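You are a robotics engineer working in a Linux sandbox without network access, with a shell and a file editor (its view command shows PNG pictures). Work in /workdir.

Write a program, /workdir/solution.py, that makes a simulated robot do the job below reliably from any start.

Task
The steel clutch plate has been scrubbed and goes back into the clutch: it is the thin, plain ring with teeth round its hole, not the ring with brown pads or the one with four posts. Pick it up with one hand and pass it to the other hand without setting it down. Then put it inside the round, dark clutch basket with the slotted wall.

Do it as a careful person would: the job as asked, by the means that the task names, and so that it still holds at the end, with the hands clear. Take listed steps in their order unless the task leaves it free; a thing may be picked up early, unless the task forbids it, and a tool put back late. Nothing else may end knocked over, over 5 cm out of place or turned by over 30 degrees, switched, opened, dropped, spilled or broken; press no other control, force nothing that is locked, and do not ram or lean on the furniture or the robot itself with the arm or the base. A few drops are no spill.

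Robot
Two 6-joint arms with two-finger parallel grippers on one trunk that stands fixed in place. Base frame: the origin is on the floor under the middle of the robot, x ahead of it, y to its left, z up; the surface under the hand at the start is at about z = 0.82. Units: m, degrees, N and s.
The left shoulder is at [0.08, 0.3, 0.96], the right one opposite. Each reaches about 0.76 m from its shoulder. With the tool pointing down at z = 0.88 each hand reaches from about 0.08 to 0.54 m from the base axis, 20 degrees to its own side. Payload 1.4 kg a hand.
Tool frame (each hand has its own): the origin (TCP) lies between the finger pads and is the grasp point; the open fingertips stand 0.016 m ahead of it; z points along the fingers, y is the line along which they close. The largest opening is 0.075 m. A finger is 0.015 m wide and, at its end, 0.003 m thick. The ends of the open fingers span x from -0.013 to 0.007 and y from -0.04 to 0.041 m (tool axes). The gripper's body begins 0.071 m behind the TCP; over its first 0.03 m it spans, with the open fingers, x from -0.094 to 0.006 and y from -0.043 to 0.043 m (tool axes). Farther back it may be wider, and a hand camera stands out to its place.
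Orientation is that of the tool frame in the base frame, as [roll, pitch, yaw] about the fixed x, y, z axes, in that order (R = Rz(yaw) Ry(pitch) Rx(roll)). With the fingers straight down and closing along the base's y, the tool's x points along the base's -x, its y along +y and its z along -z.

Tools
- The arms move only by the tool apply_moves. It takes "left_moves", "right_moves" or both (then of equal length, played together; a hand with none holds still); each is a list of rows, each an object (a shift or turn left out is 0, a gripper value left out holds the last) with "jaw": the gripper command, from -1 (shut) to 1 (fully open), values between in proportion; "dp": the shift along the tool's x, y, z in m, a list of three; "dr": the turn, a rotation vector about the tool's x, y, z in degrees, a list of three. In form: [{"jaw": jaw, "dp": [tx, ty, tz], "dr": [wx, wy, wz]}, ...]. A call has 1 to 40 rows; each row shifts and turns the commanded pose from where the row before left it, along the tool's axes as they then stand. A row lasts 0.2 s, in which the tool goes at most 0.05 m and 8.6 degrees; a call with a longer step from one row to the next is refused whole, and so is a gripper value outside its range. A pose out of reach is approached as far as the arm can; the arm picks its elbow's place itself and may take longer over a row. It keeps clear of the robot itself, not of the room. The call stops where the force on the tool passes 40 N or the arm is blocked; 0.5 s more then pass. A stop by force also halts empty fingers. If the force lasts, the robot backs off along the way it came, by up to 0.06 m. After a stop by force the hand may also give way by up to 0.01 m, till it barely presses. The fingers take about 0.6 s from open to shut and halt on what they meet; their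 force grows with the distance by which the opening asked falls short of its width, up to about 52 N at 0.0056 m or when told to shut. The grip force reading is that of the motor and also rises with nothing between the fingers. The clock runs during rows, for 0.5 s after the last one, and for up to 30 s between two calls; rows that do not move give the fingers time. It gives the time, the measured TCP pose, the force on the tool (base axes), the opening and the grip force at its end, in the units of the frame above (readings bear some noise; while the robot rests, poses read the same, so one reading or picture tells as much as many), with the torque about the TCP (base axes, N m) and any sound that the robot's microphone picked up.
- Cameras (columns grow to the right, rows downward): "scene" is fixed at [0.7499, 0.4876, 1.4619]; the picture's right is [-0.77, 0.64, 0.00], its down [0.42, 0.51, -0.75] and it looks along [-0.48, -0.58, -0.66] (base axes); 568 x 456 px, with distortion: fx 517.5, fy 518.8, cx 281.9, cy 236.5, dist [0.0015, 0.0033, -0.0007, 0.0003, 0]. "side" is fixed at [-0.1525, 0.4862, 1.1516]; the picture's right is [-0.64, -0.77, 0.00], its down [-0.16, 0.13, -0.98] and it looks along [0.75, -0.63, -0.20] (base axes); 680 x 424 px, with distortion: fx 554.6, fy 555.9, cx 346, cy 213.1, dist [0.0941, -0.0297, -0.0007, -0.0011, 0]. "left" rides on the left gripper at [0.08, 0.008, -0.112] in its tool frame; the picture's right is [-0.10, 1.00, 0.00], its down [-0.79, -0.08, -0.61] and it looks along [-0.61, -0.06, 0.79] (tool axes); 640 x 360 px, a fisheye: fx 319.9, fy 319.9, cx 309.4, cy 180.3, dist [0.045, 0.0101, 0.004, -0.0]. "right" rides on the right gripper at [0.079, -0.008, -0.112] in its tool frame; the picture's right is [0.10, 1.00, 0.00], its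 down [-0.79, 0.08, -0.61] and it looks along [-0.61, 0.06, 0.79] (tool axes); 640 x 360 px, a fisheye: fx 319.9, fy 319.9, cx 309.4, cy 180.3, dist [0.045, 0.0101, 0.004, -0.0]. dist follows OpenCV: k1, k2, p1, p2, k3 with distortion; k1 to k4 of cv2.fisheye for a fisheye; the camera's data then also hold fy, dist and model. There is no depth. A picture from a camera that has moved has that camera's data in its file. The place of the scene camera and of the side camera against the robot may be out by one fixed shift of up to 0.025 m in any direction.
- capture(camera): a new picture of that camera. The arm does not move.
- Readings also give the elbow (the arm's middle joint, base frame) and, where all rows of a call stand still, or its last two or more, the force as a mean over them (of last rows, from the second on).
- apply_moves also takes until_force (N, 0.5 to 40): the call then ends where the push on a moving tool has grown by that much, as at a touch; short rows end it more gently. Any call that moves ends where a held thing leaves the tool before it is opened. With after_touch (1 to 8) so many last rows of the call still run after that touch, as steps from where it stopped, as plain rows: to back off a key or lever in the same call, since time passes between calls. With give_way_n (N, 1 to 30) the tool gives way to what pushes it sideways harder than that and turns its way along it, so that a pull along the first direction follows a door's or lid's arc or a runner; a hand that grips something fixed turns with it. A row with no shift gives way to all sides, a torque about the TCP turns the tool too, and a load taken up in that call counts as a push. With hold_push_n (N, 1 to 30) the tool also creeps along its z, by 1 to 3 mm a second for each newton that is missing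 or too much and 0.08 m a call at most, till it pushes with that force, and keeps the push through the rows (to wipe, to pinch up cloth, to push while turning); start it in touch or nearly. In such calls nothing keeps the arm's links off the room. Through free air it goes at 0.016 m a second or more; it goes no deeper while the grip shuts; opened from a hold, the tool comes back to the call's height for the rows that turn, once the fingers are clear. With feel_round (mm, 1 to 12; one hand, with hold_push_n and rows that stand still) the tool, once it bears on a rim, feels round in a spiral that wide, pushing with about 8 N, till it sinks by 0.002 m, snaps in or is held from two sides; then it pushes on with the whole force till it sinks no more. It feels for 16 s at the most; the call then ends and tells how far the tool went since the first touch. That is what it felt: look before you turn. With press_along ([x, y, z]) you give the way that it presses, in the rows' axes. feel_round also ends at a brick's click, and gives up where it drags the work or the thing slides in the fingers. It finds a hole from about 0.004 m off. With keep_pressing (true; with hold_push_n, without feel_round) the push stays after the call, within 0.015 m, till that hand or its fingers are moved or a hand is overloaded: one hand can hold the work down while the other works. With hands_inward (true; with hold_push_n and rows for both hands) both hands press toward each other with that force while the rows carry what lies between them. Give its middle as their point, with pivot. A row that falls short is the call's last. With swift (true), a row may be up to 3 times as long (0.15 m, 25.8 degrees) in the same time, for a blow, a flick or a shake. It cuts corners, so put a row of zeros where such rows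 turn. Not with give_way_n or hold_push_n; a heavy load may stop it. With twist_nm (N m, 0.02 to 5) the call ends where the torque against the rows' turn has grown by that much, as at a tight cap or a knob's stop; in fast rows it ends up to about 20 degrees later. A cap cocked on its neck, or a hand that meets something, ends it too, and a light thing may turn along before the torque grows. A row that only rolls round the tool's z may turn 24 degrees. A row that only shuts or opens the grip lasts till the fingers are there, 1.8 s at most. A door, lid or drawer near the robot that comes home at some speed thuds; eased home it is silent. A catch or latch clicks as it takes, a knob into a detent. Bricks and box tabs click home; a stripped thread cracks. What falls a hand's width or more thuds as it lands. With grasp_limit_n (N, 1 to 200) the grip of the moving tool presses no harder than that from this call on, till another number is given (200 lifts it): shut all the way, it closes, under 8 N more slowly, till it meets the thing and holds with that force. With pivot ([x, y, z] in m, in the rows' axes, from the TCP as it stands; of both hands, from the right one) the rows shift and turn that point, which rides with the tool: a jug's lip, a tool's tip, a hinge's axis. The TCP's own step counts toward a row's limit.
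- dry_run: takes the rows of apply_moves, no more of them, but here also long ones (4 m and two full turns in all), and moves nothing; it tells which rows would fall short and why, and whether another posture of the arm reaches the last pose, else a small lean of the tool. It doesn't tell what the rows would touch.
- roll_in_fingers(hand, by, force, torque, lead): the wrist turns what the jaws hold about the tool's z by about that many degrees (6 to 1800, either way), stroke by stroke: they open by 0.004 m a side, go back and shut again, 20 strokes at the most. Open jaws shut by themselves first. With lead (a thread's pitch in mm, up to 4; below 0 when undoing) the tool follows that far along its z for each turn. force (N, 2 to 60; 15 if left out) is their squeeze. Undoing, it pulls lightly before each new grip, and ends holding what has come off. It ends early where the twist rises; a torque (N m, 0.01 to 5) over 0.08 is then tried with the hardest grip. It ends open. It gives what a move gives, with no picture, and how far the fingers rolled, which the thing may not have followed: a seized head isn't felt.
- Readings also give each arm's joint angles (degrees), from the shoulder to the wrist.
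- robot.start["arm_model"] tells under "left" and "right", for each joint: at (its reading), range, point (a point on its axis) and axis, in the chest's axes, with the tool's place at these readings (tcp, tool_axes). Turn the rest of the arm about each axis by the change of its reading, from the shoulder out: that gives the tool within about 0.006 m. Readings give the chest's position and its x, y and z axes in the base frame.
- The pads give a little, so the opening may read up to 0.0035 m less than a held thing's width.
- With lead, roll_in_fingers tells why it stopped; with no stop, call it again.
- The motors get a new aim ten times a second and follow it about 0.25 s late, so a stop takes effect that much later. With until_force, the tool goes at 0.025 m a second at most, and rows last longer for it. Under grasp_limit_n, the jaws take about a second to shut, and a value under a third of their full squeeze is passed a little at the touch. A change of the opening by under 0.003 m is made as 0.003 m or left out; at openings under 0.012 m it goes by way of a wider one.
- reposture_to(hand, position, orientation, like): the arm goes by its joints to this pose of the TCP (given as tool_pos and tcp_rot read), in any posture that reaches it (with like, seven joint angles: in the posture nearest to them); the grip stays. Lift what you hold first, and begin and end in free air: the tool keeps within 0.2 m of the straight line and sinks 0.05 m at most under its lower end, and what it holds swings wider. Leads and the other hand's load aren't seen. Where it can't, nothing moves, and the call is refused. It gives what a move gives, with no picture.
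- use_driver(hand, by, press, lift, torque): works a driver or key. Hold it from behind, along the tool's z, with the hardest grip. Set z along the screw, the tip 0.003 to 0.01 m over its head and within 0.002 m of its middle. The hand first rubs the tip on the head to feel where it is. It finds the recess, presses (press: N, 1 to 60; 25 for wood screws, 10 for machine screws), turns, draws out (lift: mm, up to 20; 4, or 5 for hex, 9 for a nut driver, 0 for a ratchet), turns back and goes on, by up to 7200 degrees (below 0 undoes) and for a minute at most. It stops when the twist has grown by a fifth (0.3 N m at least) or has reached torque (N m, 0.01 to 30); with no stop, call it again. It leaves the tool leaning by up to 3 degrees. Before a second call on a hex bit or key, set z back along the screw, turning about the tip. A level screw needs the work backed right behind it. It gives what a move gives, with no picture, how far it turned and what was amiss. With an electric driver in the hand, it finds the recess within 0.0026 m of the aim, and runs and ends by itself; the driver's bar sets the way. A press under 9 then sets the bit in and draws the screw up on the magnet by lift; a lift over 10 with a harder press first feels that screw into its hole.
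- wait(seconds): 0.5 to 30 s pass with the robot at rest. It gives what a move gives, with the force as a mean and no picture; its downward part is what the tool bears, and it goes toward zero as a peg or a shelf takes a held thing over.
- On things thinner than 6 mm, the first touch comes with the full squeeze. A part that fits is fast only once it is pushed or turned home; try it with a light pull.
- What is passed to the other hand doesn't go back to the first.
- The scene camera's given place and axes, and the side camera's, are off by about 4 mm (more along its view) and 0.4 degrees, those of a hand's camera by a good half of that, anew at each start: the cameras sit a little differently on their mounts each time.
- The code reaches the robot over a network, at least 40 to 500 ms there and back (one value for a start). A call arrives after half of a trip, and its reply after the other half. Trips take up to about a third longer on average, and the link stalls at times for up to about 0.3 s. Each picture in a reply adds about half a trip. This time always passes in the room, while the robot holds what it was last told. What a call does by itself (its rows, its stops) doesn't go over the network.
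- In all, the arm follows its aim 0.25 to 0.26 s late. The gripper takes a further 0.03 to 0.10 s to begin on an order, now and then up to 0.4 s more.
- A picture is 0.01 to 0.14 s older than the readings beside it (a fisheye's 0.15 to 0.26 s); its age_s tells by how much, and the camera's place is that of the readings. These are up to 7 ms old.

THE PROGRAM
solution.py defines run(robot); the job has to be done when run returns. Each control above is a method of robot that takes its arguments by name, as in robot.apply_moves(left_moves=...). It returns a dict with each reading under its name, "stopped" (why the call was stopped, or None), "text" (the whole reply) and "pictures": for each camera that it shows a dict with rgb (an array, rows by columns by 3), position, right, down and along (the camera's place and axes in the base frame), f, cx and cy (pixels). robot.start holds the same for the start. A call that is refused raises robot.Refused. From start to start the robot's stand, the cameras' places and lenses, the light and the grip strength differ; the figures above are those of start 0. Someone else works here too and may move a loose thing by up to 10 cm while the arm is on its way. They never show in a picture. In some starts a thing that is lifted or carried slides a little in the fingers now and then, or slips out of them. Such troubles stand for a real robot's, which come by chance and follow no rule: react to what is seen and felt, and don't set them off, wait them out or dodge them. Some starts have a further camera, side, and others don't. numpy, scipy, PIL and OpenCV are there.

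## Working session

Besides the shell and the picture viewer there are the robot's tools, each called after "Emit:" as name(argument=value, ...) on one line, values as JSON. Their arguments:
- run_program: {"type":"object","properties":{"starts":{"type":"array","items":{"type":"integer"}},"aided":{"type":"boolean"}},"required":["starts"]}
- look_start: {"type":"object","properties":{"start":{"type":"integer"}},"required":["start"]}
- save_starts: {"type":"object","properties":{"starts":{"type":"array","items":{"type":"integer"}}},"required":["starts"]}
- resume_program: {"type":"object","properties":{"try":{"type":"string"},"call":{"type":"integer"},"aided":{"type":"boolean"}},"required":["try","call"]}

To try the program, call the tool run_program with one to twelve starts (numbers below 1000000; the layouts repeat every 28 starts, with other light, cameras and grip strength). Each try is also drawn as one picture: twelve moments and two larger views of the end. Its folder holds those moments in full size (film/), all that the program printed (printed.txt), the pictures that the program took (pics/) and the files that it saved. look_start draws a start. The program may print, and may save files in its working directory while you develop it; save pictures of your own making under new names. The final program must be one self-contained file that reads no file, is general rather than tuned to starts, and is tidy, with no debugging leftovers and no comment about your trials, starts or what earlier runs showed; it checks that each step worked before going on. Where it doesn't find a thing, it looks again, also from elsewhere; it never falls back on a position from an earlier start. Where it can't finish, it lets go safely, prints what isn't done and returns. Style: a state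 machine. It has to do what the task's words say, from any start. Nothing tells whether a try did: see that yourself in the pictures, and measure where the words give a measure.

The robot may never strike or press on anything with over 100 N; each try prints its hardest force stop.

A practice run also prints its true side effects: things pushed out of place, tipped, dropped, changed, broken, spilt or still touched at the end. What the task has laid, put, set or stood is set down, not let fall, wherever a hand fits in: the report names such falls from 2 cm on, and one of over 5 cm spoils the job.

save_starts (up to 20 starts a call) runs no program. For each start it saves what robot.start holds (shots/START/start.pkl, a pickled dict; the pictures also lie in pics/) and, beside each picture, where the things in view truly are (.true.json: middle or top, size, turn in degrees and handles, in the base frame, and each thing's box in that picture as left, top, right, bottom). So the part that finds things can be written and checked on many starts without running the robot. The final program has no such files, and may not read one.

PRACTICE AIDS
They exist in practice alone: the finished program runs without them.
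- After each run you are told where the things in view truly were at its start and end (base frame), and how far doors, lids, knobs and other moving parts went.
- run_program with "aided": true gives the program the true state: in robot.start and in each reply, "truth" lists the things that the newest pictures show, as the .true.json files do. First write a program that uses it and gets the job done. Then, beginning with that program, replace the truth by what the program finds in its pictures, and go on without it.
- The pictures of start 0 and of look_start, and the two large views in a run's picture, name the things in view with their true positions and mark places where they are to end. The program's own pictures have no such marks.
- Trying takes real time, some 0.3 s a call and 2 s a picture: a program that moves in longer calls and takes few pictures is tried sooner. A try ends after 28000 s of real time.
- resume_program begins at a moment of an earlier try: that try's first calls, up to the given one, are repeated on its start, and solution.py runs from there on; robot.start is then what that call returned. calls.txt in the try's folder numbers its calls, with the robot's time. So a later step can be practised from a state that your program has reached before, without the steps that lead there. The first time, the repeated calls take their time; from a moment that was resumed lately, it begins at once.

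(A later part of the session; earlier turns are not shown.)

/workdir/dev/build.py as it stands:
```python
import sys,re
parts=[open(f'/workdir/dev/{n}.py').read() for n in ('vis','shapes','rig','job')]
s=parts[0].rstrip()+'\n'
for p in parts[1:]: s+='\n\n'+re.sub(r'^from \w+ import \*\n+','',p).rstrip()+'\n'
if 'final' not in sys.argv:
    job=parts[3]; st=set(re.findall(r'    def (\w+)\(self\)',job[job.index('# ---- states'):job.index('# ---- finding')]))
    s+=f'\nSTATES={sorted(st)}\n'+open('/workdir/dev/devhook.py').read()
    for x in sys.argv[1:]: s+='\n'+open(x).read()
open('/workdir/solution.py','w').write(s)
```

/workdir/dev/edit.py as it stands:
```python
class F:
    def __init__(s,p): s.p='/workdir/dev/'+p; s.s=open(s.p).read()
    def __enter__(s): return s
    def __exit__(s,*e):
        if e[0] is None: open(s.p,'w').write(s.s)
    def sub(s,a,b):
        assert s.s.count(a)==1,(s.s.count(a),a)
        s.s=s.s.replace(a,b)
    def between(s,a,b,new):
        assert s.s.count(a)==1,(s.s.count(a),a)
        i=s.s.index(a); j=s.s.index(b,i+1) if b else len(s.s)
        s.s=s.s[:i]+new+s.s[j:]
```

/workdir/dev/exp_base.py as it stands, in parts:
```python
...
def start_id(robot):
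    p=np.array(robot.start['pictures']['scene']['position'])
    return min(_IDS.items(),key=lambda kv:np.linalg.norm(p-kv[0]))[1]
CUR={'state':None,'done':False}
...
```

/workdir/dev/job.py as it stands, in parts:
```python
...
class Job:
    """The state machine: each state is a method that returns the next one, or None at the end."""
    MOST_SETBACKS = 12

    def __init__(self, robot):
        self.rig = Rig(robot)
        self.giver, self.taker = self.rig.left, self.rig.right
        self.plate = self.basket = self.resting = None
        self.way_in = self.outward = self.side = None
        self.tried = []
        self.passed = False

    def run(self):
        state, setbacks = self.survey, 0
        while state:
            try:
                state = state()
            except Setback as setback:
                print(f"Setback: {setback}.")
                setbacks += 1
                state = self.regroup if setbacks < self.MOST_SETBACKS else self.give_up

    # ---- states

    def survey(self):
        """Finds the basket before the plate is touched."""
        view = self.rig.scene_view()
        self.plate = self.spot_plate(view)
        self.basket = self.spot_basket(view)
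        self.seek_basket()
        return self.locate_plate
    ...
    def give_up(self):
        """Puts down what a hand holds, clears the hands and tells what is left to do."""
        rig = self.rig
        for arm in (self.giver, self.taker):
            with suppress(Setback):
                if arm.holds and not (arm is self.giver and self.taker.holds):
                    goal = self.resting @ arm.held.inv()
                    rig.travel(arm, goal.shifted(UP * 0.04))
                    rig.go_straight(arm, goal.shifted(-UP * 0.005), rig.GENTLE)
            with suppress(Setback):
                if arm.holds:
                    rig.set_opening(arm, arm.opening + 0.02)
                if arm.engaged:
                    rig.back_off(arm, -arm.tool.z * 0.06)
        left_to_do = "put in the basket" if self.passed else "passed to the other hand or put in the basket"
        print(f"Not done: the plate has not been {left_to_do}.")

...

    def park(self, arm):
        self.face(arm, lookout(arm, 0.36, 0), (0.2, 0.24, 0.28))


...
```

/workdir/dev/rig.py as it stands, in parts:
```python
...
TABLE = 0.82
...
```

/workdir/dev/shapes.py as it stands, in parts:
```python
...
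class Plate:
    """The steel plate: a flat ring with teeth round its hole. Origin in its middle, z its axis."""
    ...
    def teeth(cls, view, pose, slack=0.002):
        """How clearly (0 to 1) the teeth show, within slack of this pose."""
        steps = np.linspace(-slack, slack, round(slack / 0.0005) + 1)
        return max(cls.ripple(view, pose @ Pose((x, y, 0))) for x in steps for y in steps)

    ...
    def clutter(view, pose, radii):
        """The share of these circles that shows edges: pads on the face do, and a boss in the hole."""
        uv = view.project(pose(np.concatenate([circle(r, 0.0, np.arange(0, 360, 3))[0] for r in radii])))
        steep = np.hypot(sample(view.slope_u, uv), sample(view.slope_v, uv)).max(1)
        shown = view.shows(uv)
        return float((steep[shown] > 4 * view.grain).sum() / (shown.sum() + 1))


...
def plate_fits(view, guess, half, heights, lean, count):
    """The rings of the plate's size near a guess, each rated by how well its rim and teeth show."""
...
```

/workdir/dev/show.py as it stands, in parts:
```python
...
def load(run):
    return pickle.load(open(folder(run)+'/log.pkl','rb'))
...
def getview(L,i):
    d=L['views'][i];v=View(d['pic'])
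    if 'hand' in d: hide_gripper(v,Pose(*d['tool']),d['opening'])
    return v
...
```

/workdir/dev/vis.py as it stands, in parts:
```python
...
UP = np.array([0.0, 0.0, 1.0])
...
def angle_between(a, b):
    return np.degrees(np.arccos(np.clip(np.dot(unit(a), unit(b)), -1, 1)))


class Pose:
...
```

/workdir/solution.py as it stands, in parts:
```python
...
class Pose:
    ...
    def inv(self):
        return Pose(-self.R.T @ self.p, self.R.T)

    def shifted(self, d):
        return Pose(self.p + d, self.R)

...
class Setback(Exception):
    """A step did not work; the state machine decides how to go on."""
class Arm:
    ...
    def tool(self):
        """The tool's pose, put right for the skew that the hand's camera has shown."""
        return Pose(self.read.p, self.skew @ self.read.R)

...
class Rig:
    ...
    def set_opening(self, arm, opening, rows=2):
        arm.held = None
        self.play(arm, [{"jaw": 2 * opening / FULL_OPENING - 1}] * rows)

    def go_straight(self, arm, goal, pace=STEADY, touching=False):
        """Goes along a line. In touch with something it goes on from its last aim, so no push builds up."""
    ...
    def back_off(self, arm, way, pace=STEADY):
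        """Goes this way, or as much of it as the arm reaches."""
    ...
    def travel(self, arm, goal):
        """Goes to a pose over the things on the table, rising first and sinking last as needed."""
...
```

Emit:
run_program(starts=[0,5,8,13,14,15,16,17])

```text
start 0: the program ran to its end; ended at 127 s after 71 calls; force stops 0; side effects: none; picture: runs/017_start0/film.png
truly, at the start (base frame, m): steel clutch plate middle [0.52, 0.2, 0.931], turned 0.0 degrees; clutch basket top [0.48, -0.15, 0.825], turned 0.0 degrees; brake cable box middle [0.52, 0.2, 0.875], turned 90.0 degrees; clutch basket middle [0.48, -0.15, 0.84], turned 0.0 degrees; friction disc middle [0.578, 0.341, 0.828], turned 26.0 degrees; friction disc middle [0.578, 0.343, 0.825], turned 13.0 degrees; friction disc middle [0.578, 0.345, 0.822], turned 0.0 degrees; wash tray middle [0.618, -0.255, 0.847], turned 90.0 degrees; green nylon brush middle [0.598, -0.082, 0.83], turned 0.0 degrees; sprocket cover middle [0.611, -0.543, 0.834], turned 88.0 degrees; yellow wire brush middle [0.593, -0.039, 0.83], turned -8.0 degrees; red rag middle [0.628, 0.57, 0.823], its own corners [[0.532, 0.436, 0.821], [0.75, 0.47, 0.821], [0.721, 0.704, 0.821], [0.498, 0.673, 0.821]], 99% lying open; clutch hub middle [0.718, 0.07, 0.837], turned 0.0 degrees
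truly, at the end (base frame, m): steel clutch plate middle [0.482, -0.15, 0.826], turned 48.0 degrees; clutch basket top [0.483, -0.15, 0.825], turned 1.0 degrees; clutch basket middle [0.483, -0.15, 0.84], turned 1.0 degrees; green nylon brush middle [0.598, -0.082, 0.83], turned 0.0 degrees; wash tray middle [0.618, -0.255, 0.847], turned 90.0 degrees; yellow wire brush middle [0.593, -0.039, 0.83], turned -8.0 degrees; brake cable box middle [0.52, 0.2, 0.875], turned 90.0 degrees; friction disc middle [0.578, 0.341, 0.828], turned 26.0 degrees; friction disc middle [0.578, 0.343, 0.825], turned 13.0 degrees; friction disc middle [0.578, 0.345, 0.822], turned 0.0 degrees; oil dish middle [0.778, -0.07, 0.838], turned 0.0 degrees; clutch hub middle [0.718, 0.07, 0.837], turned 0.0 degrees; sprocket cover middle [0.611, -0.543, 0.834], turned 88.0 degrees; red rag middle [0.628, 0.57, 0.823], its own corners [[0.532, 0.436, 0.821], [0.75, 0.47, 0.821], [0.721, 0.704, 0.821], [0.498, 0.673, 0.821]], 99% lying open; purple-label oil bottle middle [0.878, -0.19, 0.919], turned -90.0 degrees; red cap middle [0.878, -0.19, 1.01], turned -90.0 degrees
truly, parts that move: degreaser spray trigger turns from 0 (shut) to 20 (open) degrees: -0 at the start, -0 to -0 on the way, -0 at the end
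survey locate_plate [TEST belief ('pinch', 0, 'stack', (0.07, 0.07))] pinch [Setback: the plate or the carton under it is not where it was.] regroup locate_plate pinch offer take hand_over locate_basket lower release verify finish [Done: the plate was passed from hand to hand and lies flat in the basket.]

start 5: the program ran to its end; ended at 587 s after 323 calls; force stops 0; side effects: cable box tipped; cable box was pushed out of place; picture: runs/017_start5/film.png
truly, at the start (base frame, m): steel clutch plate middle [0.52, 0.25, 0.931], turned 0.0 degrees; clutch basket top [0.48, -0.1, 0.825], turned 0.0 degrees; clutch basket middle [0.48, -0.1, 0.84], turned 0.0 degrees; brake cable box middle [0.52, 0.25, 0.875], turned 90.0 degrees; wash tray middle [0.618, -0.205, 0.847], turned 90.0 degrees; sprocket cover middle [0.611, -0.493, 0.834], turned 88.0 degrees; friction disc middle [0.578, 0.391, 0.828], turned 26.0 degrees; friction disc middle [0.578, 0.393, 0.825], turned 13.0 degrees; friction disc middle [0.578, 0.395, 0.822], turned 0.0 degrees; green nylon brush middle [0.598, -0.032, 0.83], turned 0.0 degrees; yellow wire brush middle [0.593, 0.011, 0.83], turned -8.0 degrees
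truly, at the end (base frame, m): steel clutch plate middle [0.538, 0.255, 0.843], turned 5.0 degrees; clutch basket top [0.48, -0.1, 0.825], turned 0.0 degrees; clutch basket middle [0.48, -0.1, 0.84], turned 0.0 degrees; brake cable box middle [0.443, 0.248, 0.84], turned 90.0 degrees; wash tray middle [0.618, -0.205, 0.847], turned 90.0 degrees; sprocket cover middle [0.611, -0.493, 0.834], turned 88.0 degrees; right workbench drawer middle [0.521, -0.227, 0.678], slid to 0.0 (shut 0.0, open 0.545); green nylon brush middle [0.598, -0.032, 0.83], turned 0.0 degrees; yellow wire brush middle [0.593, 0.011, 0.83], turned -8.0 degrees
truly, parts that move: right workbench drawer slides from 0 (shut) to 545 (open) mm: 0 at the start, 0 to 0 on the way, 0 at the end; left workbench drawer slides from 0 (shut) to 545 (open) mm: 0 at the start, 0 to 0 on the way, 0 at the end
survey locate_plate pinch offer [Setback: TEST slip.] regroup locate_plate [Setback: the plate is nowhere to be seen.] regroup locate_plate [Setback: the plate is nowhere to be seen.] regroup locate_plate [Setback: the plate is nowhere to be seen.] regroup locate_plate [Setback: the plate is nowhere to be seen.] regroup locate_plate [Setback: the plate is nowhere to be seen.] regroup locate_plate [Setback: the plate is nowhere to be seen.] regroup locate_plate [Setback: the plate is nowhere to be seen.] regroup locate_plate [Setback: the plate is nowhere to be seen.] regroup locate_plate [Setback: the plate is nowhere to be seen.] regroup locate_plate [Setback: the plate is nowhere to be seen.] regroup locate_plate [Setback: the plate is nowhere to be seen.] give_up [Not done: the plate has not been passed to the other hand or put in the basket.]

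start 8: the program ran to its end; ended at 95 s after 51 calls; force stops 0; side effects: none; picture: runs/017_start8/film.png
truly, at the start (base frame, m): steel clutch plate middle [0.52, 0.25, 0.931], turned 0.0 degrees; clutch basket top [0.48, -0.1, 0.825], turned 0.0 degrees; brake cable box middle [0.52, 0.25, 0.875], turned 90.0 degrees; clutch basket middle [0.48, -0.1, 0.84], turned 0.0 degrees; wash tray middle [0.618, -0.205, 0.847], turned 90.0 degrees; friction disc middle [0.578, 0.391, 0.828], turned 26.0 degrees; sprocket cover middle [0.611, -0.493, 0.834], turned 88.0 degrees; friction disc middle [0.578, 0.393, 0.825], turned 13.0 degrees; green nylon brush middle [0.598, -0.032, 0.83], turned 0.0 degrees; yellow wire brush middle [0.593, 0.011, 0.83], turned -8.0 degrees
truly, at the end (base frame, m): steel clutch plate middle [0.482, -0.101, 0.826], turned 44.0 degrees; clutch basket top [0.48, -0.1, 0.825], turned 0.0 degrees; clutch basket middle [0.48, -0.1, 0.84], turned 0.0 degrees; wash tray middle [0.618, -0.205, 0.847], turned 90.0 degrees; green nylon brush middle [0.598, -0.032, 0.83], turned 0.0 degrees; brake cable box middle [0.52, 0.25, 0.875], turned 90.0 degrees; yellow wire brush middle [0.593, 0.011, 0.83], turned -8.0 degrees; friction disc middle [0.578, 0.391, 0.828], turned 26.0 degrees; friction disc middle [0.578, 0.393, 0.825], turned 13.0 degrees; friction disc middle [0.578, 0.395, 0.822], turned 0.0 degrees; oil dish middle [0.778, -0.02, 0.838], turned 0.0 degrees; clutch hub middle [0.718, 0.12, 0.837], turned 0.0 degrees; sprocket cover middle [0.611, -0.493, 0.834], turned 88.0 degrees; red cap middle [0.878, -0.14, 1.01], turned -90.0 degrees; purple-label oil bottle middle [0.878, -0.14, 0.919],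 turned -90.0 degrees
survey locate_plate pinch offer take hand_over locate_basket lower [Setback: TEST slip.] regroup finish [Done: the plate was passed from hand to hand and lies flat in the basket.]

start 13: the program ran to its end; ended at 564 s after 339 calls; force stops 0; side effects: none; picture: runs/017_start13/film.png
truly, at the start (base frame, m): steel clutch plate middle [0.57, 0.2, 0.931], turned 0.0 degrees; clutch basket top [0.53, -0.15, 0.825], turned 0.0 degrees; brake cable box middle [0.57, 0.2, 0.875], turned 90.0 degrees; clutch basket middle [0.53, -0.15, 0.84], turned 0.0 degrees; friction disc middle [0.628, 0.341, 0.828], turned 26.0 degrees; friction disc middle [0.628, 0.343, 0.825], turned 13.0 degrees; friction disc middle [0.628, 0.345, 0.822], turned 0.0 degrees; wash tray middle [0.668, -0.255, 0.847], turned 90.0 degrees; green nylon brush middle [0.648, -0.082, 0.83], turned 0.0 degrees; sprocket cover middle [0.661, -0.543, 0.834], turned 88.0 degrees; yellow wire brush middle [0.643, -0.039, 0.83], turned -8.0 degrees; red rag middle [0.678, 0.57, 0.823], its own corners [[0.582, 0.436, 0.821], [0.8, 0.47, 0.821], [0.771, 0.704, 0.821], [0.548, 0.673, 0.821]], 99% lying open; clutch hub middle [0.768, 0.07, 0.837], turned 0.0 degrees
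truly, at the end (base frame, m): steel clutch plate middle [0.656, 0.197, 0.821], turned 15.0 degrees; clutch basket top [0.53, -0.15, 0.825], turned 0.0 degrees; clutch basket middle [0.53, -0.15, 0.84], turned 0.0 degrees; wash tray middle [0.668, -0.255, 0.847], turned 90.0 degrees; right workbench drawer middle [0.571, -0.277, 0.678], slid to 0.0 (shut 0.0, open 0.545); brake cable box middle [0.57, 0.2, 0.875], turned 90.0 degrees; green nylon brush middle [0.648, -0.082, 0.83], turned 0.0 degrees; sprocket cover middle [0.661, -0.543, 0.834], turned 88.0 degrees
truly, parts that move: right workbench drawer slides from 0 (shut) to 545 (open) mm: 0 at the start, 0 to 0 on the way, 0 at the end; left workbench drawer slides from 0 (shut) to 545 (open) mm: 0 at the start, 0 to 0 on the way, 0 at the end
survey locate_plate pinch offer [Setback: TEST slip.] regroup locate_plate [Setback: the plate is nowhere to be seen.] regroup locate_plate [Setback: the plate is nowhere to be seen.] regroup locate_plate [Setback: the plate is nowhere to be seen.] regroup locate_plate [Setback: the plate is nowhere to be seen.] regroup locate_plate [Setback: the plate is nowhere to be seen.] regroup locate_plate [Setback: the plate is nowhere to be seen.] regroup locate_plate [Setback: the plate is nowhere to be seen.] regroup locate_plate [Setback: the plate is nowhere to be seen.] regroup locate_plate [Setback: the plate is nowhere to be seen.] regroup locate_plate [Setback: the plate is nowhere to be seen.] regroup locate_plate [Setback: the plate is nowhere to be seen.] give_up [Not done: the plate has not been passed to the other hand or put in the basket.]

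start 14: the program ran to its end; ended at 538 s after 297 calls; force stops 0; side effects: none; picture: runs/017_start14/film.png
truly, at the start (base frame, m): steel clutch plate middle [0.52, 0.25, 0.931], turned 0.0 degrees; clutch basket top [0.48, -0.1, 0.825], turned 0.0 degrees; brake cable box middle [0.52, 0.25, 0.875], turned 90.0 degrees; clutch basket middle [0.48, -0.1, 0.84], turned 0.0 degrees; wash tray middle [0.618, -0.205, 0.847], turned 90.0 degrees; sprocket cover middle [0.611, -0.493, 0.834], turned 88.0 degrees; friction disc middle [0.578, 0.391, 0.828], turned 26.0 degrees; friction disc middle [0.578, 0.393, 0.825], turned 13.0 degrees; friction disc middle [0.578, 0.395, 0.822], turned 0.0 degrees; green nylon brush middle [0.598, -0.032, 0.83], turned 0.0 degrees; yellow wire brush middle [0.593, 0.011, 0.83], turned -8.0 degrees
truly, at the end (base frame, m): steel clutch plate middle [0.558, 0.018, 0.827], turned 101.0 degrees; clutch basket top [0.48, -0.1, 0.825], turned 0.0 degrees; clutch basket middle [0.48, -0.1, 0.84], turned 0.0 degrees; wash tray middle [0.618, -0.205, 0.847], turned 90.0 degrees; brake cable box middle [0.52, 0.25, 0.875], turned 90.0 degrees; sprocket cover middle [0.611, -0.493, 0.834], turned 88.0 degrees; green nylon brush middle [0.598, -0.032, 0.83], turned 0.0 degrees
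survey locate_plate pinch offer [TEXT ['heard: thud']] [Setback: TEST slip.] regroup locate_plate [Setback: the plate is nowhere to be seen.] regroup locate_plate [Setback: the plate is nowhere to be seen.] regroup locate_plate [Setback: the plate is nowhere to be seen.] regroup locate_plate [Setback: the plate is nowhere to be seen.] regroup locate_plate [Setback: the plate is nowhere to be seen.] regroup locate_plate [Setback: the plate is nowhere to be seen.] regroup locate_plate [Setback: the plate is nowhere to be seen.] regroup locate_plate [Setback: the plate is nowhere to be seen.] regroup locate_plate [Setback: the plate is nowhere to be seen.] regroup locate_plate [Setback: the plate is nowhere to be seen.] regroup locate_plate [Setback: the plate is nowhere to be seen.] give_up [Not done: the plate has not been passed to the other hand or put in the basket.]

start 15: the program ran to its end; ended at 152 s after 95 calls; force stops 0; side effects: none; picture: runs/017_start15/film.png
truly, at the start (base frame, m): steel clutch plate middle [0.52, 0.2, 0.931], turned 0.0 degrees; clutch basket top [0.48, -0.15, 0.825], turned 0.0 degrees; brake cable box middle [0.52, 0.2, 0.875], turned 90.0 degrees; clutch basket middle [0.48, -0.15, 0.84], turned 0.0 degrees; friction disc middle [0.578, 0.341, 0.828], turned 26.0 degrees; friction disc middle [0.578, 0.343, 0.825], turned 13.0 degrees; friction disc middle [0.578, 0.345, 0.822], turned 0.0 degrees; wash tray middle [0.618, -0.255, 0.847], turned 90.0 degrees; green nylon brush middle [0.598, -0.082, 0.83], turned 0.0 degrees; sprocket cover middle [0.611, -0.543, 0.834], turned 88.0 degrees; yellow wire brush middle [0.593, -0.039, 0.83], turned -8.0 degrees; red rag middle [0.628, 0.57, 0.823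], its own corners [[0.532, 0.436, 0.821], [0.75, 0.47, 0.821], [0.721, 0.704, 0.821], [0.498, 0.673, 0.821]], 99% lying open; clutch hub middle [0.718, 0.07, 0.837], turned 0.0 degrees; clutch bolt middle [0.839, 0.225, 0.828], turned -12.0 degrees; oil dish middle [0.778, -0.07, 0.838], turned 0.0 degrees
truly, at the end (base frame, m): steel clutch plate middle [0.48, -0.151, 0.826], turned -80.0 degrees; clutch basket top [0.481, -0.15, 0.825], turned 0.0 degrees; clutch basket middle [0.481, -0.15, 0.84], turned 0.0 degrees; wash tray middle [0.618, -0.255, 0.847], turned 90.0 degrees; green nylon brush middle [0.598, -0.082, 0.83], turned 0.0 degrees; brake cable box middle [0.52, 0.2, 0.875], turned 90.0 degrees; yellow wire brush middle [0.593, -0.039, 0.83], turned -8.0 degrees; friction disc middle [0.578, 0.341, 0.828], turned 26.0 degrees; friction disc middle [0.578, 0.343, 0.825], turned 13.0 degrees; friction disc middle [0.578, 0.345, 0.822], turned 0.0 degrees; oil dish middle [0.778, -0.07, 0.838], turned 0.0 degrees; clutch hub middle [0.718, 0.07, 0.837], turned 0.0 degrees; sprocket cover middle [0.611, -0.543, 0.834], turned 88.0 degrees; red rag middle [0.628, 0.57, 0.823], its own corners [[0.532, 0.436, 0.821], [0.75, 0.47, 0.821], [0.721, 0.704, 0.821], [0.498, 0.673, 0.821]], 99% lying open; red cap middle [0.878, -0.19, 1.01], turned -90.0 degrees; purple-label oil bottle middle [0.878, -0.19, 0.919], turned -90.0 degrees
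survey locate_plate pinch offer take hand_over locate_basket [TEXT ['heard: thud']] [Setback: TEST slip.] regroup locate_plate pick_by_wall locate_basket lower release verify finish [Done: the plate was passed from hand to hand and lies flat in the basket.]

start 16: the program ran to its end; ended at 91 s after 52 calls; force stops 0; side effects: none; picture: runs/017_start16/film.png
truly, at the start (base frame, m): steel clutch plate middle [0.57, 0.2, 0.931], turned 0.0 degrees; clutch basket top [0.53, -0.15, 0.825], turned 0.0 degrees; brake cable box middle [0.57, 0.2, 0.875], turned 90.0 degrees; clutch basket middle [0.53, -0.15, 0.84], turned 0.0 degrees; friction disc middle [0.628, 0.341, 0.828], turned 26.0 degrees; friction disc middle [0.628, 0.343, 0.825], turned 13.0 degrees; friction disc middle [0.628, 0.345, 0.822], turned 0.0 degrees; wash tray middle [0.668, -0.255, 0.847], turned 90.0 degrees; green nylon brush middle [0.648, -0.082, 0.83], turned 0.0 degrees; sprocket cover middle [0.661, -0.543, 0.834], turned 88.0 degrees; yellow wire brush middle [0.643, -0.039, 0.83], turned -8.0 degrees; red rag middle [0.678, 0.57, 0.823], its own corners [[0.582, 0.436, 0.821], [0.8, 0.47, 0.821], [0.771, 0.704, 0.821], [0.548, 0.673, 0.821]], 99% lying open; clutch hub middle [0.768, 0.07, 0.837], turned 0.0 degrees
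truly, at the end (base frame, m): steel clutch plate middle [0.531, -0.15, 0.826], turned 43.0 degrees; clutch basket top [0.531, -0.15, 0.825], turned 0.0 degrees; clutch basket middle [0.531, -0.15, 0.84], turned 0.0 degrees; wash tray middle [0.668, -0.255, 0.847], turned 90.0 degrees; green nylon brush middle [0.648, -0.082, 0.83], turned 0.0 degrees; yellow wire brush middle [0.643, -0.039, 0.83], turned -8.0 degrees; brake cable box middle [0.57, 0.2, 0.875], turned 90.0 degrees; friction disc middle [0.628, 0.341, 0.828], turned 26.0 degrees; friction disc middle [0.628, 0.343, 0.825], turned 13.0 degrees; friction disc middle [0.628, 0.345, 0.822], turned 0.0 degrees; oil dish middle [0.828, -0.07, 0.838], turned 0.0 degrees; clutch hub middle [0.768, 0.07, 0.837], turned 0.0 degrees; sprocket cover middle [0.661, -0.543, 0.834], turned 88.0 degrees; red cap middle [0.928, -0.19, 1.01], turned -90.0 degrees; purple-label oil bottle middle [0.928, -0.19, 0.919], turned -90.0 degrees
survey locate_plate pinch offer take hand_over locate_basket lower [Setback: TEST slip.] regroup finish [Done: the plate was passed from hand to hand and lies flat in the basket.]

start 17: the program ran to its end; ended at 122 s after 68 calls; force stops 0; side effects: none; picture: runs/017_start17/film.png
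truly, at the start (base frame, m): steel clutch plate middle [0.52, 0.25, 0.931], turned 0.0 degrees; clutch basket top [0.48, -0.1, 0.825], turned 0.0 degrees; brake cable box middle [0.52, 0.25, 0.875], turned 90.0 degrees; clutch basket middle [0.48, -0.1, 0.84], turned 0.0 degrees; wash tray middle [0.618, -0.205, 0.847], turned 90.0 degrees; sprocket cover middle [0.611, -0.493, 0.834], turned 88.0 degrees; friction disc middle [0.578, 0.391, 0.828], turned 26.0 degrees; friction disc middle [0.578, 0.393, 0.825], turned 13.0 degrees; friction disc middle [0.578, 0.395, 0.822], turned 0.0 degrees; green nylon brush middle [0.598, -0.032, 0.83], turned 0.0 degrees; yellow wire brush middle [0.593, 0.011, 0.83], turned -8.0 degrees
truly, at the end (base frame, m): steel clutch plate middle [0.48, -0.1, 0.826], turned 67.0 degrees; clutch basket top [0.481, -0.1, 0.825], turned 0.0 degrees; clutch basket middle [0.481, -0.1, 0.84], turned 0.0 degrees; wash tray middle [0.618, -0.205, 0.847], turned 90.0 degrees; green nylon brush middle [0.598, -0.032, 0.83], turned 0.0 degrees; brake cable box middle [0.52, 0.25, 0.875], turned 90.0 degrees; yellow wire brush middle [0.593, 0.011, 0.83], turned -8.0 degrees; friction disc middle [0.578, 0.391, 0.828], turned 26.0 degrees; friction disc middle [0.578, 0.393, 0.825], turned 13.0 degrees; friction disc middle [0.578, 0.395, 0.822], turned 0.0 degrees; oil dish middle [0.778, -0.02, 0.838], turned 0.0 degrees; clutch hub middle [0.718, 0.12, 0.837], turned 0.0 degrees; sprocket cover middle [0.611, -0.493, 0.834], turned 88.0 degrees; red cap middle [0.878, -0.14, 1.01], turned -90.0 degrees; purple-label oil bottle middle [0.878, -0.14, 0.919], turned -90.0 degrees
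survey [TEST belief ('locate_plate', 0, 'plate', (0.06, -0.08))] locate_plate pinch offer take hand_over locate_basket lower release verify finish [Done: the plate was passed from hand to hand and lies flat in the basket.]
```

```bash
cd /workdir; cut -c1-160 runs/017_start14/trace.txt | sed -n 20,62p; python3 dev/show.py 17:14 5,6,7,8,9,11 3 0.7
```

```text
== offer
#19 t42.8 l n17 [432. 115. 989.] err [53.6 69.3 25.3] 14.6 F[ 4. -0. -3.] w0.0012 g55.9
  TEXT ['heard: thud']
#20 t46.1 l n8 [395. 159. 998.]  F[ 2. -0. -2.] w0.0 g41.1 JAW
Setback: TEST slip.
== regroup
#21 t47.3 l n2 [395. 159. 998.]  F[ 3. -1. -2.] w0.0 g41.6 JAW
#22 t49.0 l n2 [394. 159. 998.]  F[1. 0. 0.] w0.0496 g0.1 JAW
#23 t52.3 r n11 [ 341. -302. 1010.] err [ 0.4 -2.3  1.2] 0.8 F[3. 1. 2.] w0.075 g0.1
== locate_plate
#24 t60.0 l n34 [397. 156. 955.] err [-4.4 -0.6  0.3] 0.6 F[ 4. -2.  2.] w0.0496 g0.1
  v5 Plate NONE
  v6 Plate NONE
#28 t65.1 l n7 [ 382.  233. 1028.] err [-0.6  2.2  0.5] 0.2 F[ 0. -2. -1.] w0.0496 g0.2
  v7 Plate NONE
  v8 Plate NONE
#32 t71.7 l n11 [ 264.   92. 1030.] err [-0.6 -3.1  2.7] 0.5 F[ 4. -3.  3.] w0.0496 g0.1
  v9 Plate NONE
  v10 Plate NONE
#36 t79.3 l n17 [ 275.  382. 1029.] err [-0.7  3.3  1.8] 0.5 F[4. 0. 3.] w0.0496 g0.1
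  v11 Plate NONE
  v12 Plate NONE
#40 t87.6 l n20 [ 422.   88. 1009.] err [-3.2 -1.2 -4.1] 0.5 F[-3.  4. -3.] w0.0496 g0.0
  v13 Plate NONE
  v14 Plate NONE
#44 t94.9 l n15 [ 196.  235. 1033.] err [-0.1 -1.3  5.8] 0.8 F[-1. -1. -2.] w0.0496 g0.1
  v15 Plate NONE
  v16 Plate NONE
Setback: the plate is nowhere to be seen.
== regroup
#48 t99.7 r n3 [ 340. -300. 1010.] err [-0.3  0.5  1.1] 0.2 F[ 1. -0.  0.] w0.075 g0.0
== locate_plate
#49 t103.3 l n13 [399. 160. 950.] err [-2.3  2.8 -5.1] 0.7 F[-4.  2. -2.] w0.0496 g0.0
  v17 Plate NONE
  v18 Plate NONE
#53 t108.4 l n7 [ 385.  232. 1028.] err [2.4 0.3 0.2] 0.4 F[ 2. -1. -0.] w0.0496 g0.1
  v19 Plate NONE
  v20 Plate NONE
#57 t115.1 l n11 [ 264.   94. 1030.] err [-0.7 -1.   2.5] 0.3 F[ 3. -2.  2.] w0.0496 g0.1
  v21 Plate NONE
  v22 Plate NONE
#61 t122.8 l n17 [ 276.  382. 1028.] err [-0.5  3.5  0.1] 0.4 F[2. 1. 2.] w0.0496 g0.1
  v23 Plate NONE
```

View /tmp/a.png

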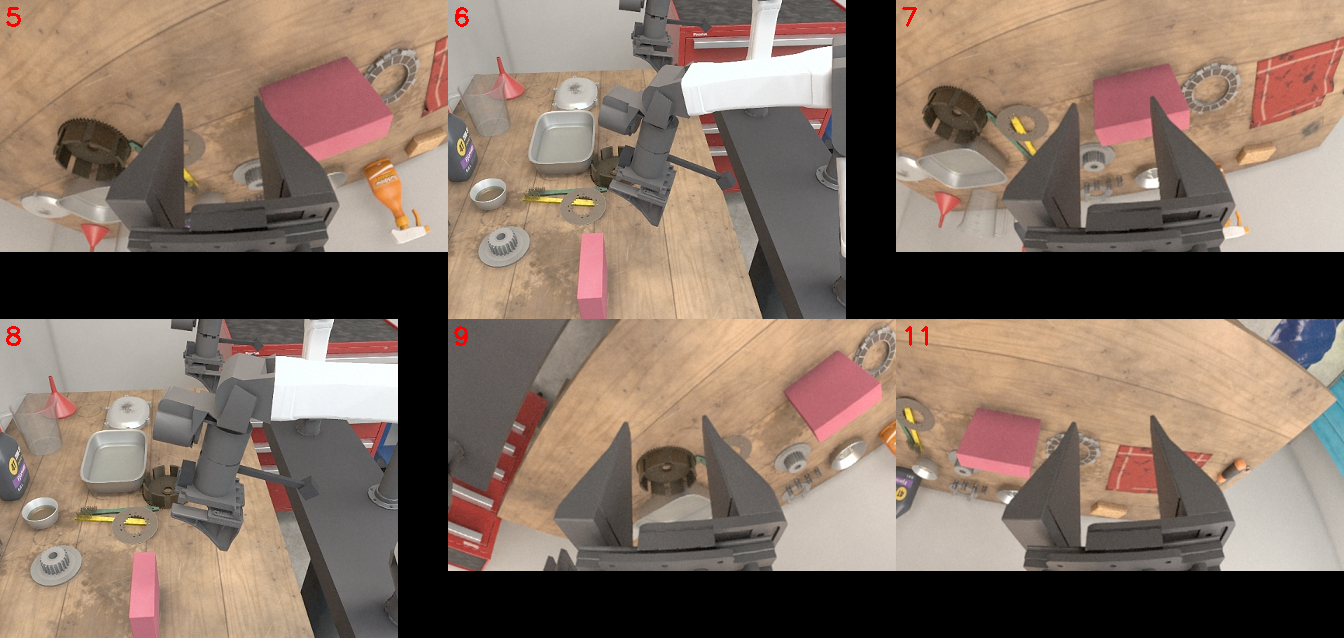

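```bash
cd /workdir/dev; cat > t17.py <<'EOF'
from show import *
L=load('17:14')
for i in (6,7,8,10,12,13):
    v=getview(L,i)
    for lean in ((.4,3) if v.fixed else (6,)):
        r=sorted(plate_fits(v,Pose((0.5, 0.05, TABLE)), (0.3, 0.5), np.arange(-0.02, 0.16, 0.025), lean, 8),key=lambda t:-t[0])
        print(i,lean,[(round(m,2),(p.p*1000).round().tolist(),round(angle_between(p.z,UP)),round(Plate.teeth(v,p),2),round(Plate.clutter(v,p,Plate.HOLE),2),round(Plate.clutter(v,p,Plate.FACE),2)) for m,p in r[:3]])
EOF
python3 t17.py
```

```text
6 0.4 [(1.11, [719.0, 89.0, 797.0], 0, 0.2, 0.7, 0.12), (1.11, [720.0, 89.0, 797.0], 0, 0.2, 0.7, 0.13), (0.97, [871.0, -234.0, 662.0], 0, 0.02, 0.75, 0.23)]
6 3 [(1.15, [718.0, 93.0, 802.0], 1, 0.24, 0.7, 0.13), (1.14, [718.0, 91.0, 800.0], 1, 0.23, 0.7, 0.13), (0.93, [547.0, 12.0, 831.0], 6, 0.37, 0.64, 0.08)]
7 6 [(0.7, [419.0, -45.0, 886.0], 5, 0.13, 0.59, 0.17), (0.61, [578.0, 365.0, 814.0], 1, 0.07, 0.06, 0.66), (0.58, [576.0, 364.0, 816.0], 2, 0.07, 0.06, 0.65)]
8 0.4 [(1.09, [720.0, 89.0, 797.0], 0, 0.18, 0.73, 0.14), (1.08, [720.0, 89.0, 797.0], 0, 0.18, 0.73, 0.13), (0.97, [870.0, -233.0, 662.0], 0, 0.02, 0.75, 0.25)]
8 3 [(1.1, [717.0, 93.0, 802.0], 1, 0.2, 0.72, 0.15), (1.1, [718.0, 91.0, 800.0], 1, 0.19, 0.72, 0.15), (0.92, [547.0, 11.0, 830.0], 6, 0.38, 0.64, 0.08)]
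10 0.4 [(1.09, [719.0, 89.0, 798.0], 0, 0.19, 0.7, 0.12), (1.09, [720.0, 89.0, 797.0], 0, 0.19, 0.69, 0.12), (0.81, [545.0, 22.0, 843.0], 0, 0.32, 0.63, 0.07)]
10 3 [(1.11, [717.0, 93.0, 803.0], 1, 0.21, 0.69, 0.13), (1.11, [718.0, 92.0, 801.0], 1, 0.2, 0.69, 0.13), (0.89, [547.0, 13.0, 832.0], 5, 0.38, 0.63, 0.08)]
12 0.4 [(1.08, [720.0, 89.0, 797.0], 0, 0.19, 0.68, 0.11), (1.08, [720.0, 89.0, 797.0], 0, 0.19, 0.68, 0.11), (0.95, [870.0, -233.0, 662.0], 0, 0.02, 0.68, 0.23)]
12 3 [(1.1, [717.0, 93.0, 802.0], 1, 0.2, 0.69, 0.12), (1.09, [718.0, 91.0, 800.0], 1, 0.2, 0.69, 0.12), (0.97, [547.0, 13.0, 832.0], 6, 0.35, 0.62, 0.07)]
13 6 [(0.96, [736.0, 82.0, 806.0], 11, 0.27, 0.62, 0.22), (0.9, [551.0, -6.0, 828.0], 10, 0.38, 0.36, 0.04), (0.88, [551.0, -6.0, 828.0], 10, 0.37, 0.37, 0.04)]
```

```bash
cd /workdir/dev; python3 - <<'EOF'
from edit import F
with F('job.py') as f:
    f.sub('''    MOST_SETBACKS = 12
''','''    MOST_SETBACKS, MOST_ALIKE = 12, 4
''')
    f.between('''        state, setbacks = self.survey, 0''','''    # ---- states''','''        state, setbacks = self.survey, []
        while state:
            try:
                state = state()
            except Setback as setback:
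                print(f"Setback: {setback}.")
                setbacks.append(str(setback))
                hopeful = len(setbacks) < self.MOST_SETBACKS and setbacks.count(str(setback)) < self.MOST_ALIKE
                state = self.regroup if hopeful else self.give_up

''')
    f.between('''        rig = self.rig
        for arm in (self.giver, self.taker):
            with suppress(Setback):
                if arm.holds and not''','''        left_to_do =''','''        rig = self.rig
        for arm in (self.giver, self.taker):
            with suppress(Setback):
                if arm.holds:
                    if arm is self.taker or not self.taker.holds:
                        self.put_down(arm)
                    rig.set_opening(arm, arm.opening + 0.02)
                if arm.engaged:
                    rig.back_off(arm, -arm.tool.z * 0.06)
''')
    f.sub('''    def park(self, arm):
''','''    def put_down(self, arm):
        """Brings the held plate to rest where it was picked up, or on the table under the hand-over."""
        goal = self.resting @ arm.held.inv()
        if arm.engaged:
            self.rig.back_off(arm, UP * 0.06)
        self.rig.travel(arm, goal.shifted(UP * 0.04))
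        with suppress(Setback):
            self.rig.go_straight(arm, goal.shifted(-UP * 0.004), self.rig.GENTLE)

    def park(self, arm):
''')
EOF
cat > exp_giveup.py <<'EOF'
# ================= EXPERIMENT: forced give-ups
_GU={18:'take',19:'take',20:'take',21:'lower',22:'lower',23:'locate_basket'}
_fp=Job.follow_plate; _fb=Job.follow_basket; _sb=Job.seek_basket
def _fp2(self,*a):
    if CUR['state']=='take'==_GU.get(start_id(self.rig.robot)): raise Setback('TEST')
    return _fp(self,*a)
def _fb2(self,*a):
    if CUR['state']=='lower'==_GU.get(start_id(self.rig.robot)): raise Setback('TEST')
    return _fb(self,*a)
def _sb2(self,*a):
    if CUR['state']=='locate_basket'==_GU.get(start_id(self.rig.robot)): raise Setback('TEST')
    return _sb(self,*a)
Job.follow_plate,Job.follow_basket,Job.seek_basket=_fp2,_fb2,_sb2
EOF
python3 build.py exp_base.py exp_giveup.py; python3 -c "import ast;ast.parse(open('/workdir/solution.py').read())"
```

```text
(no output)
```

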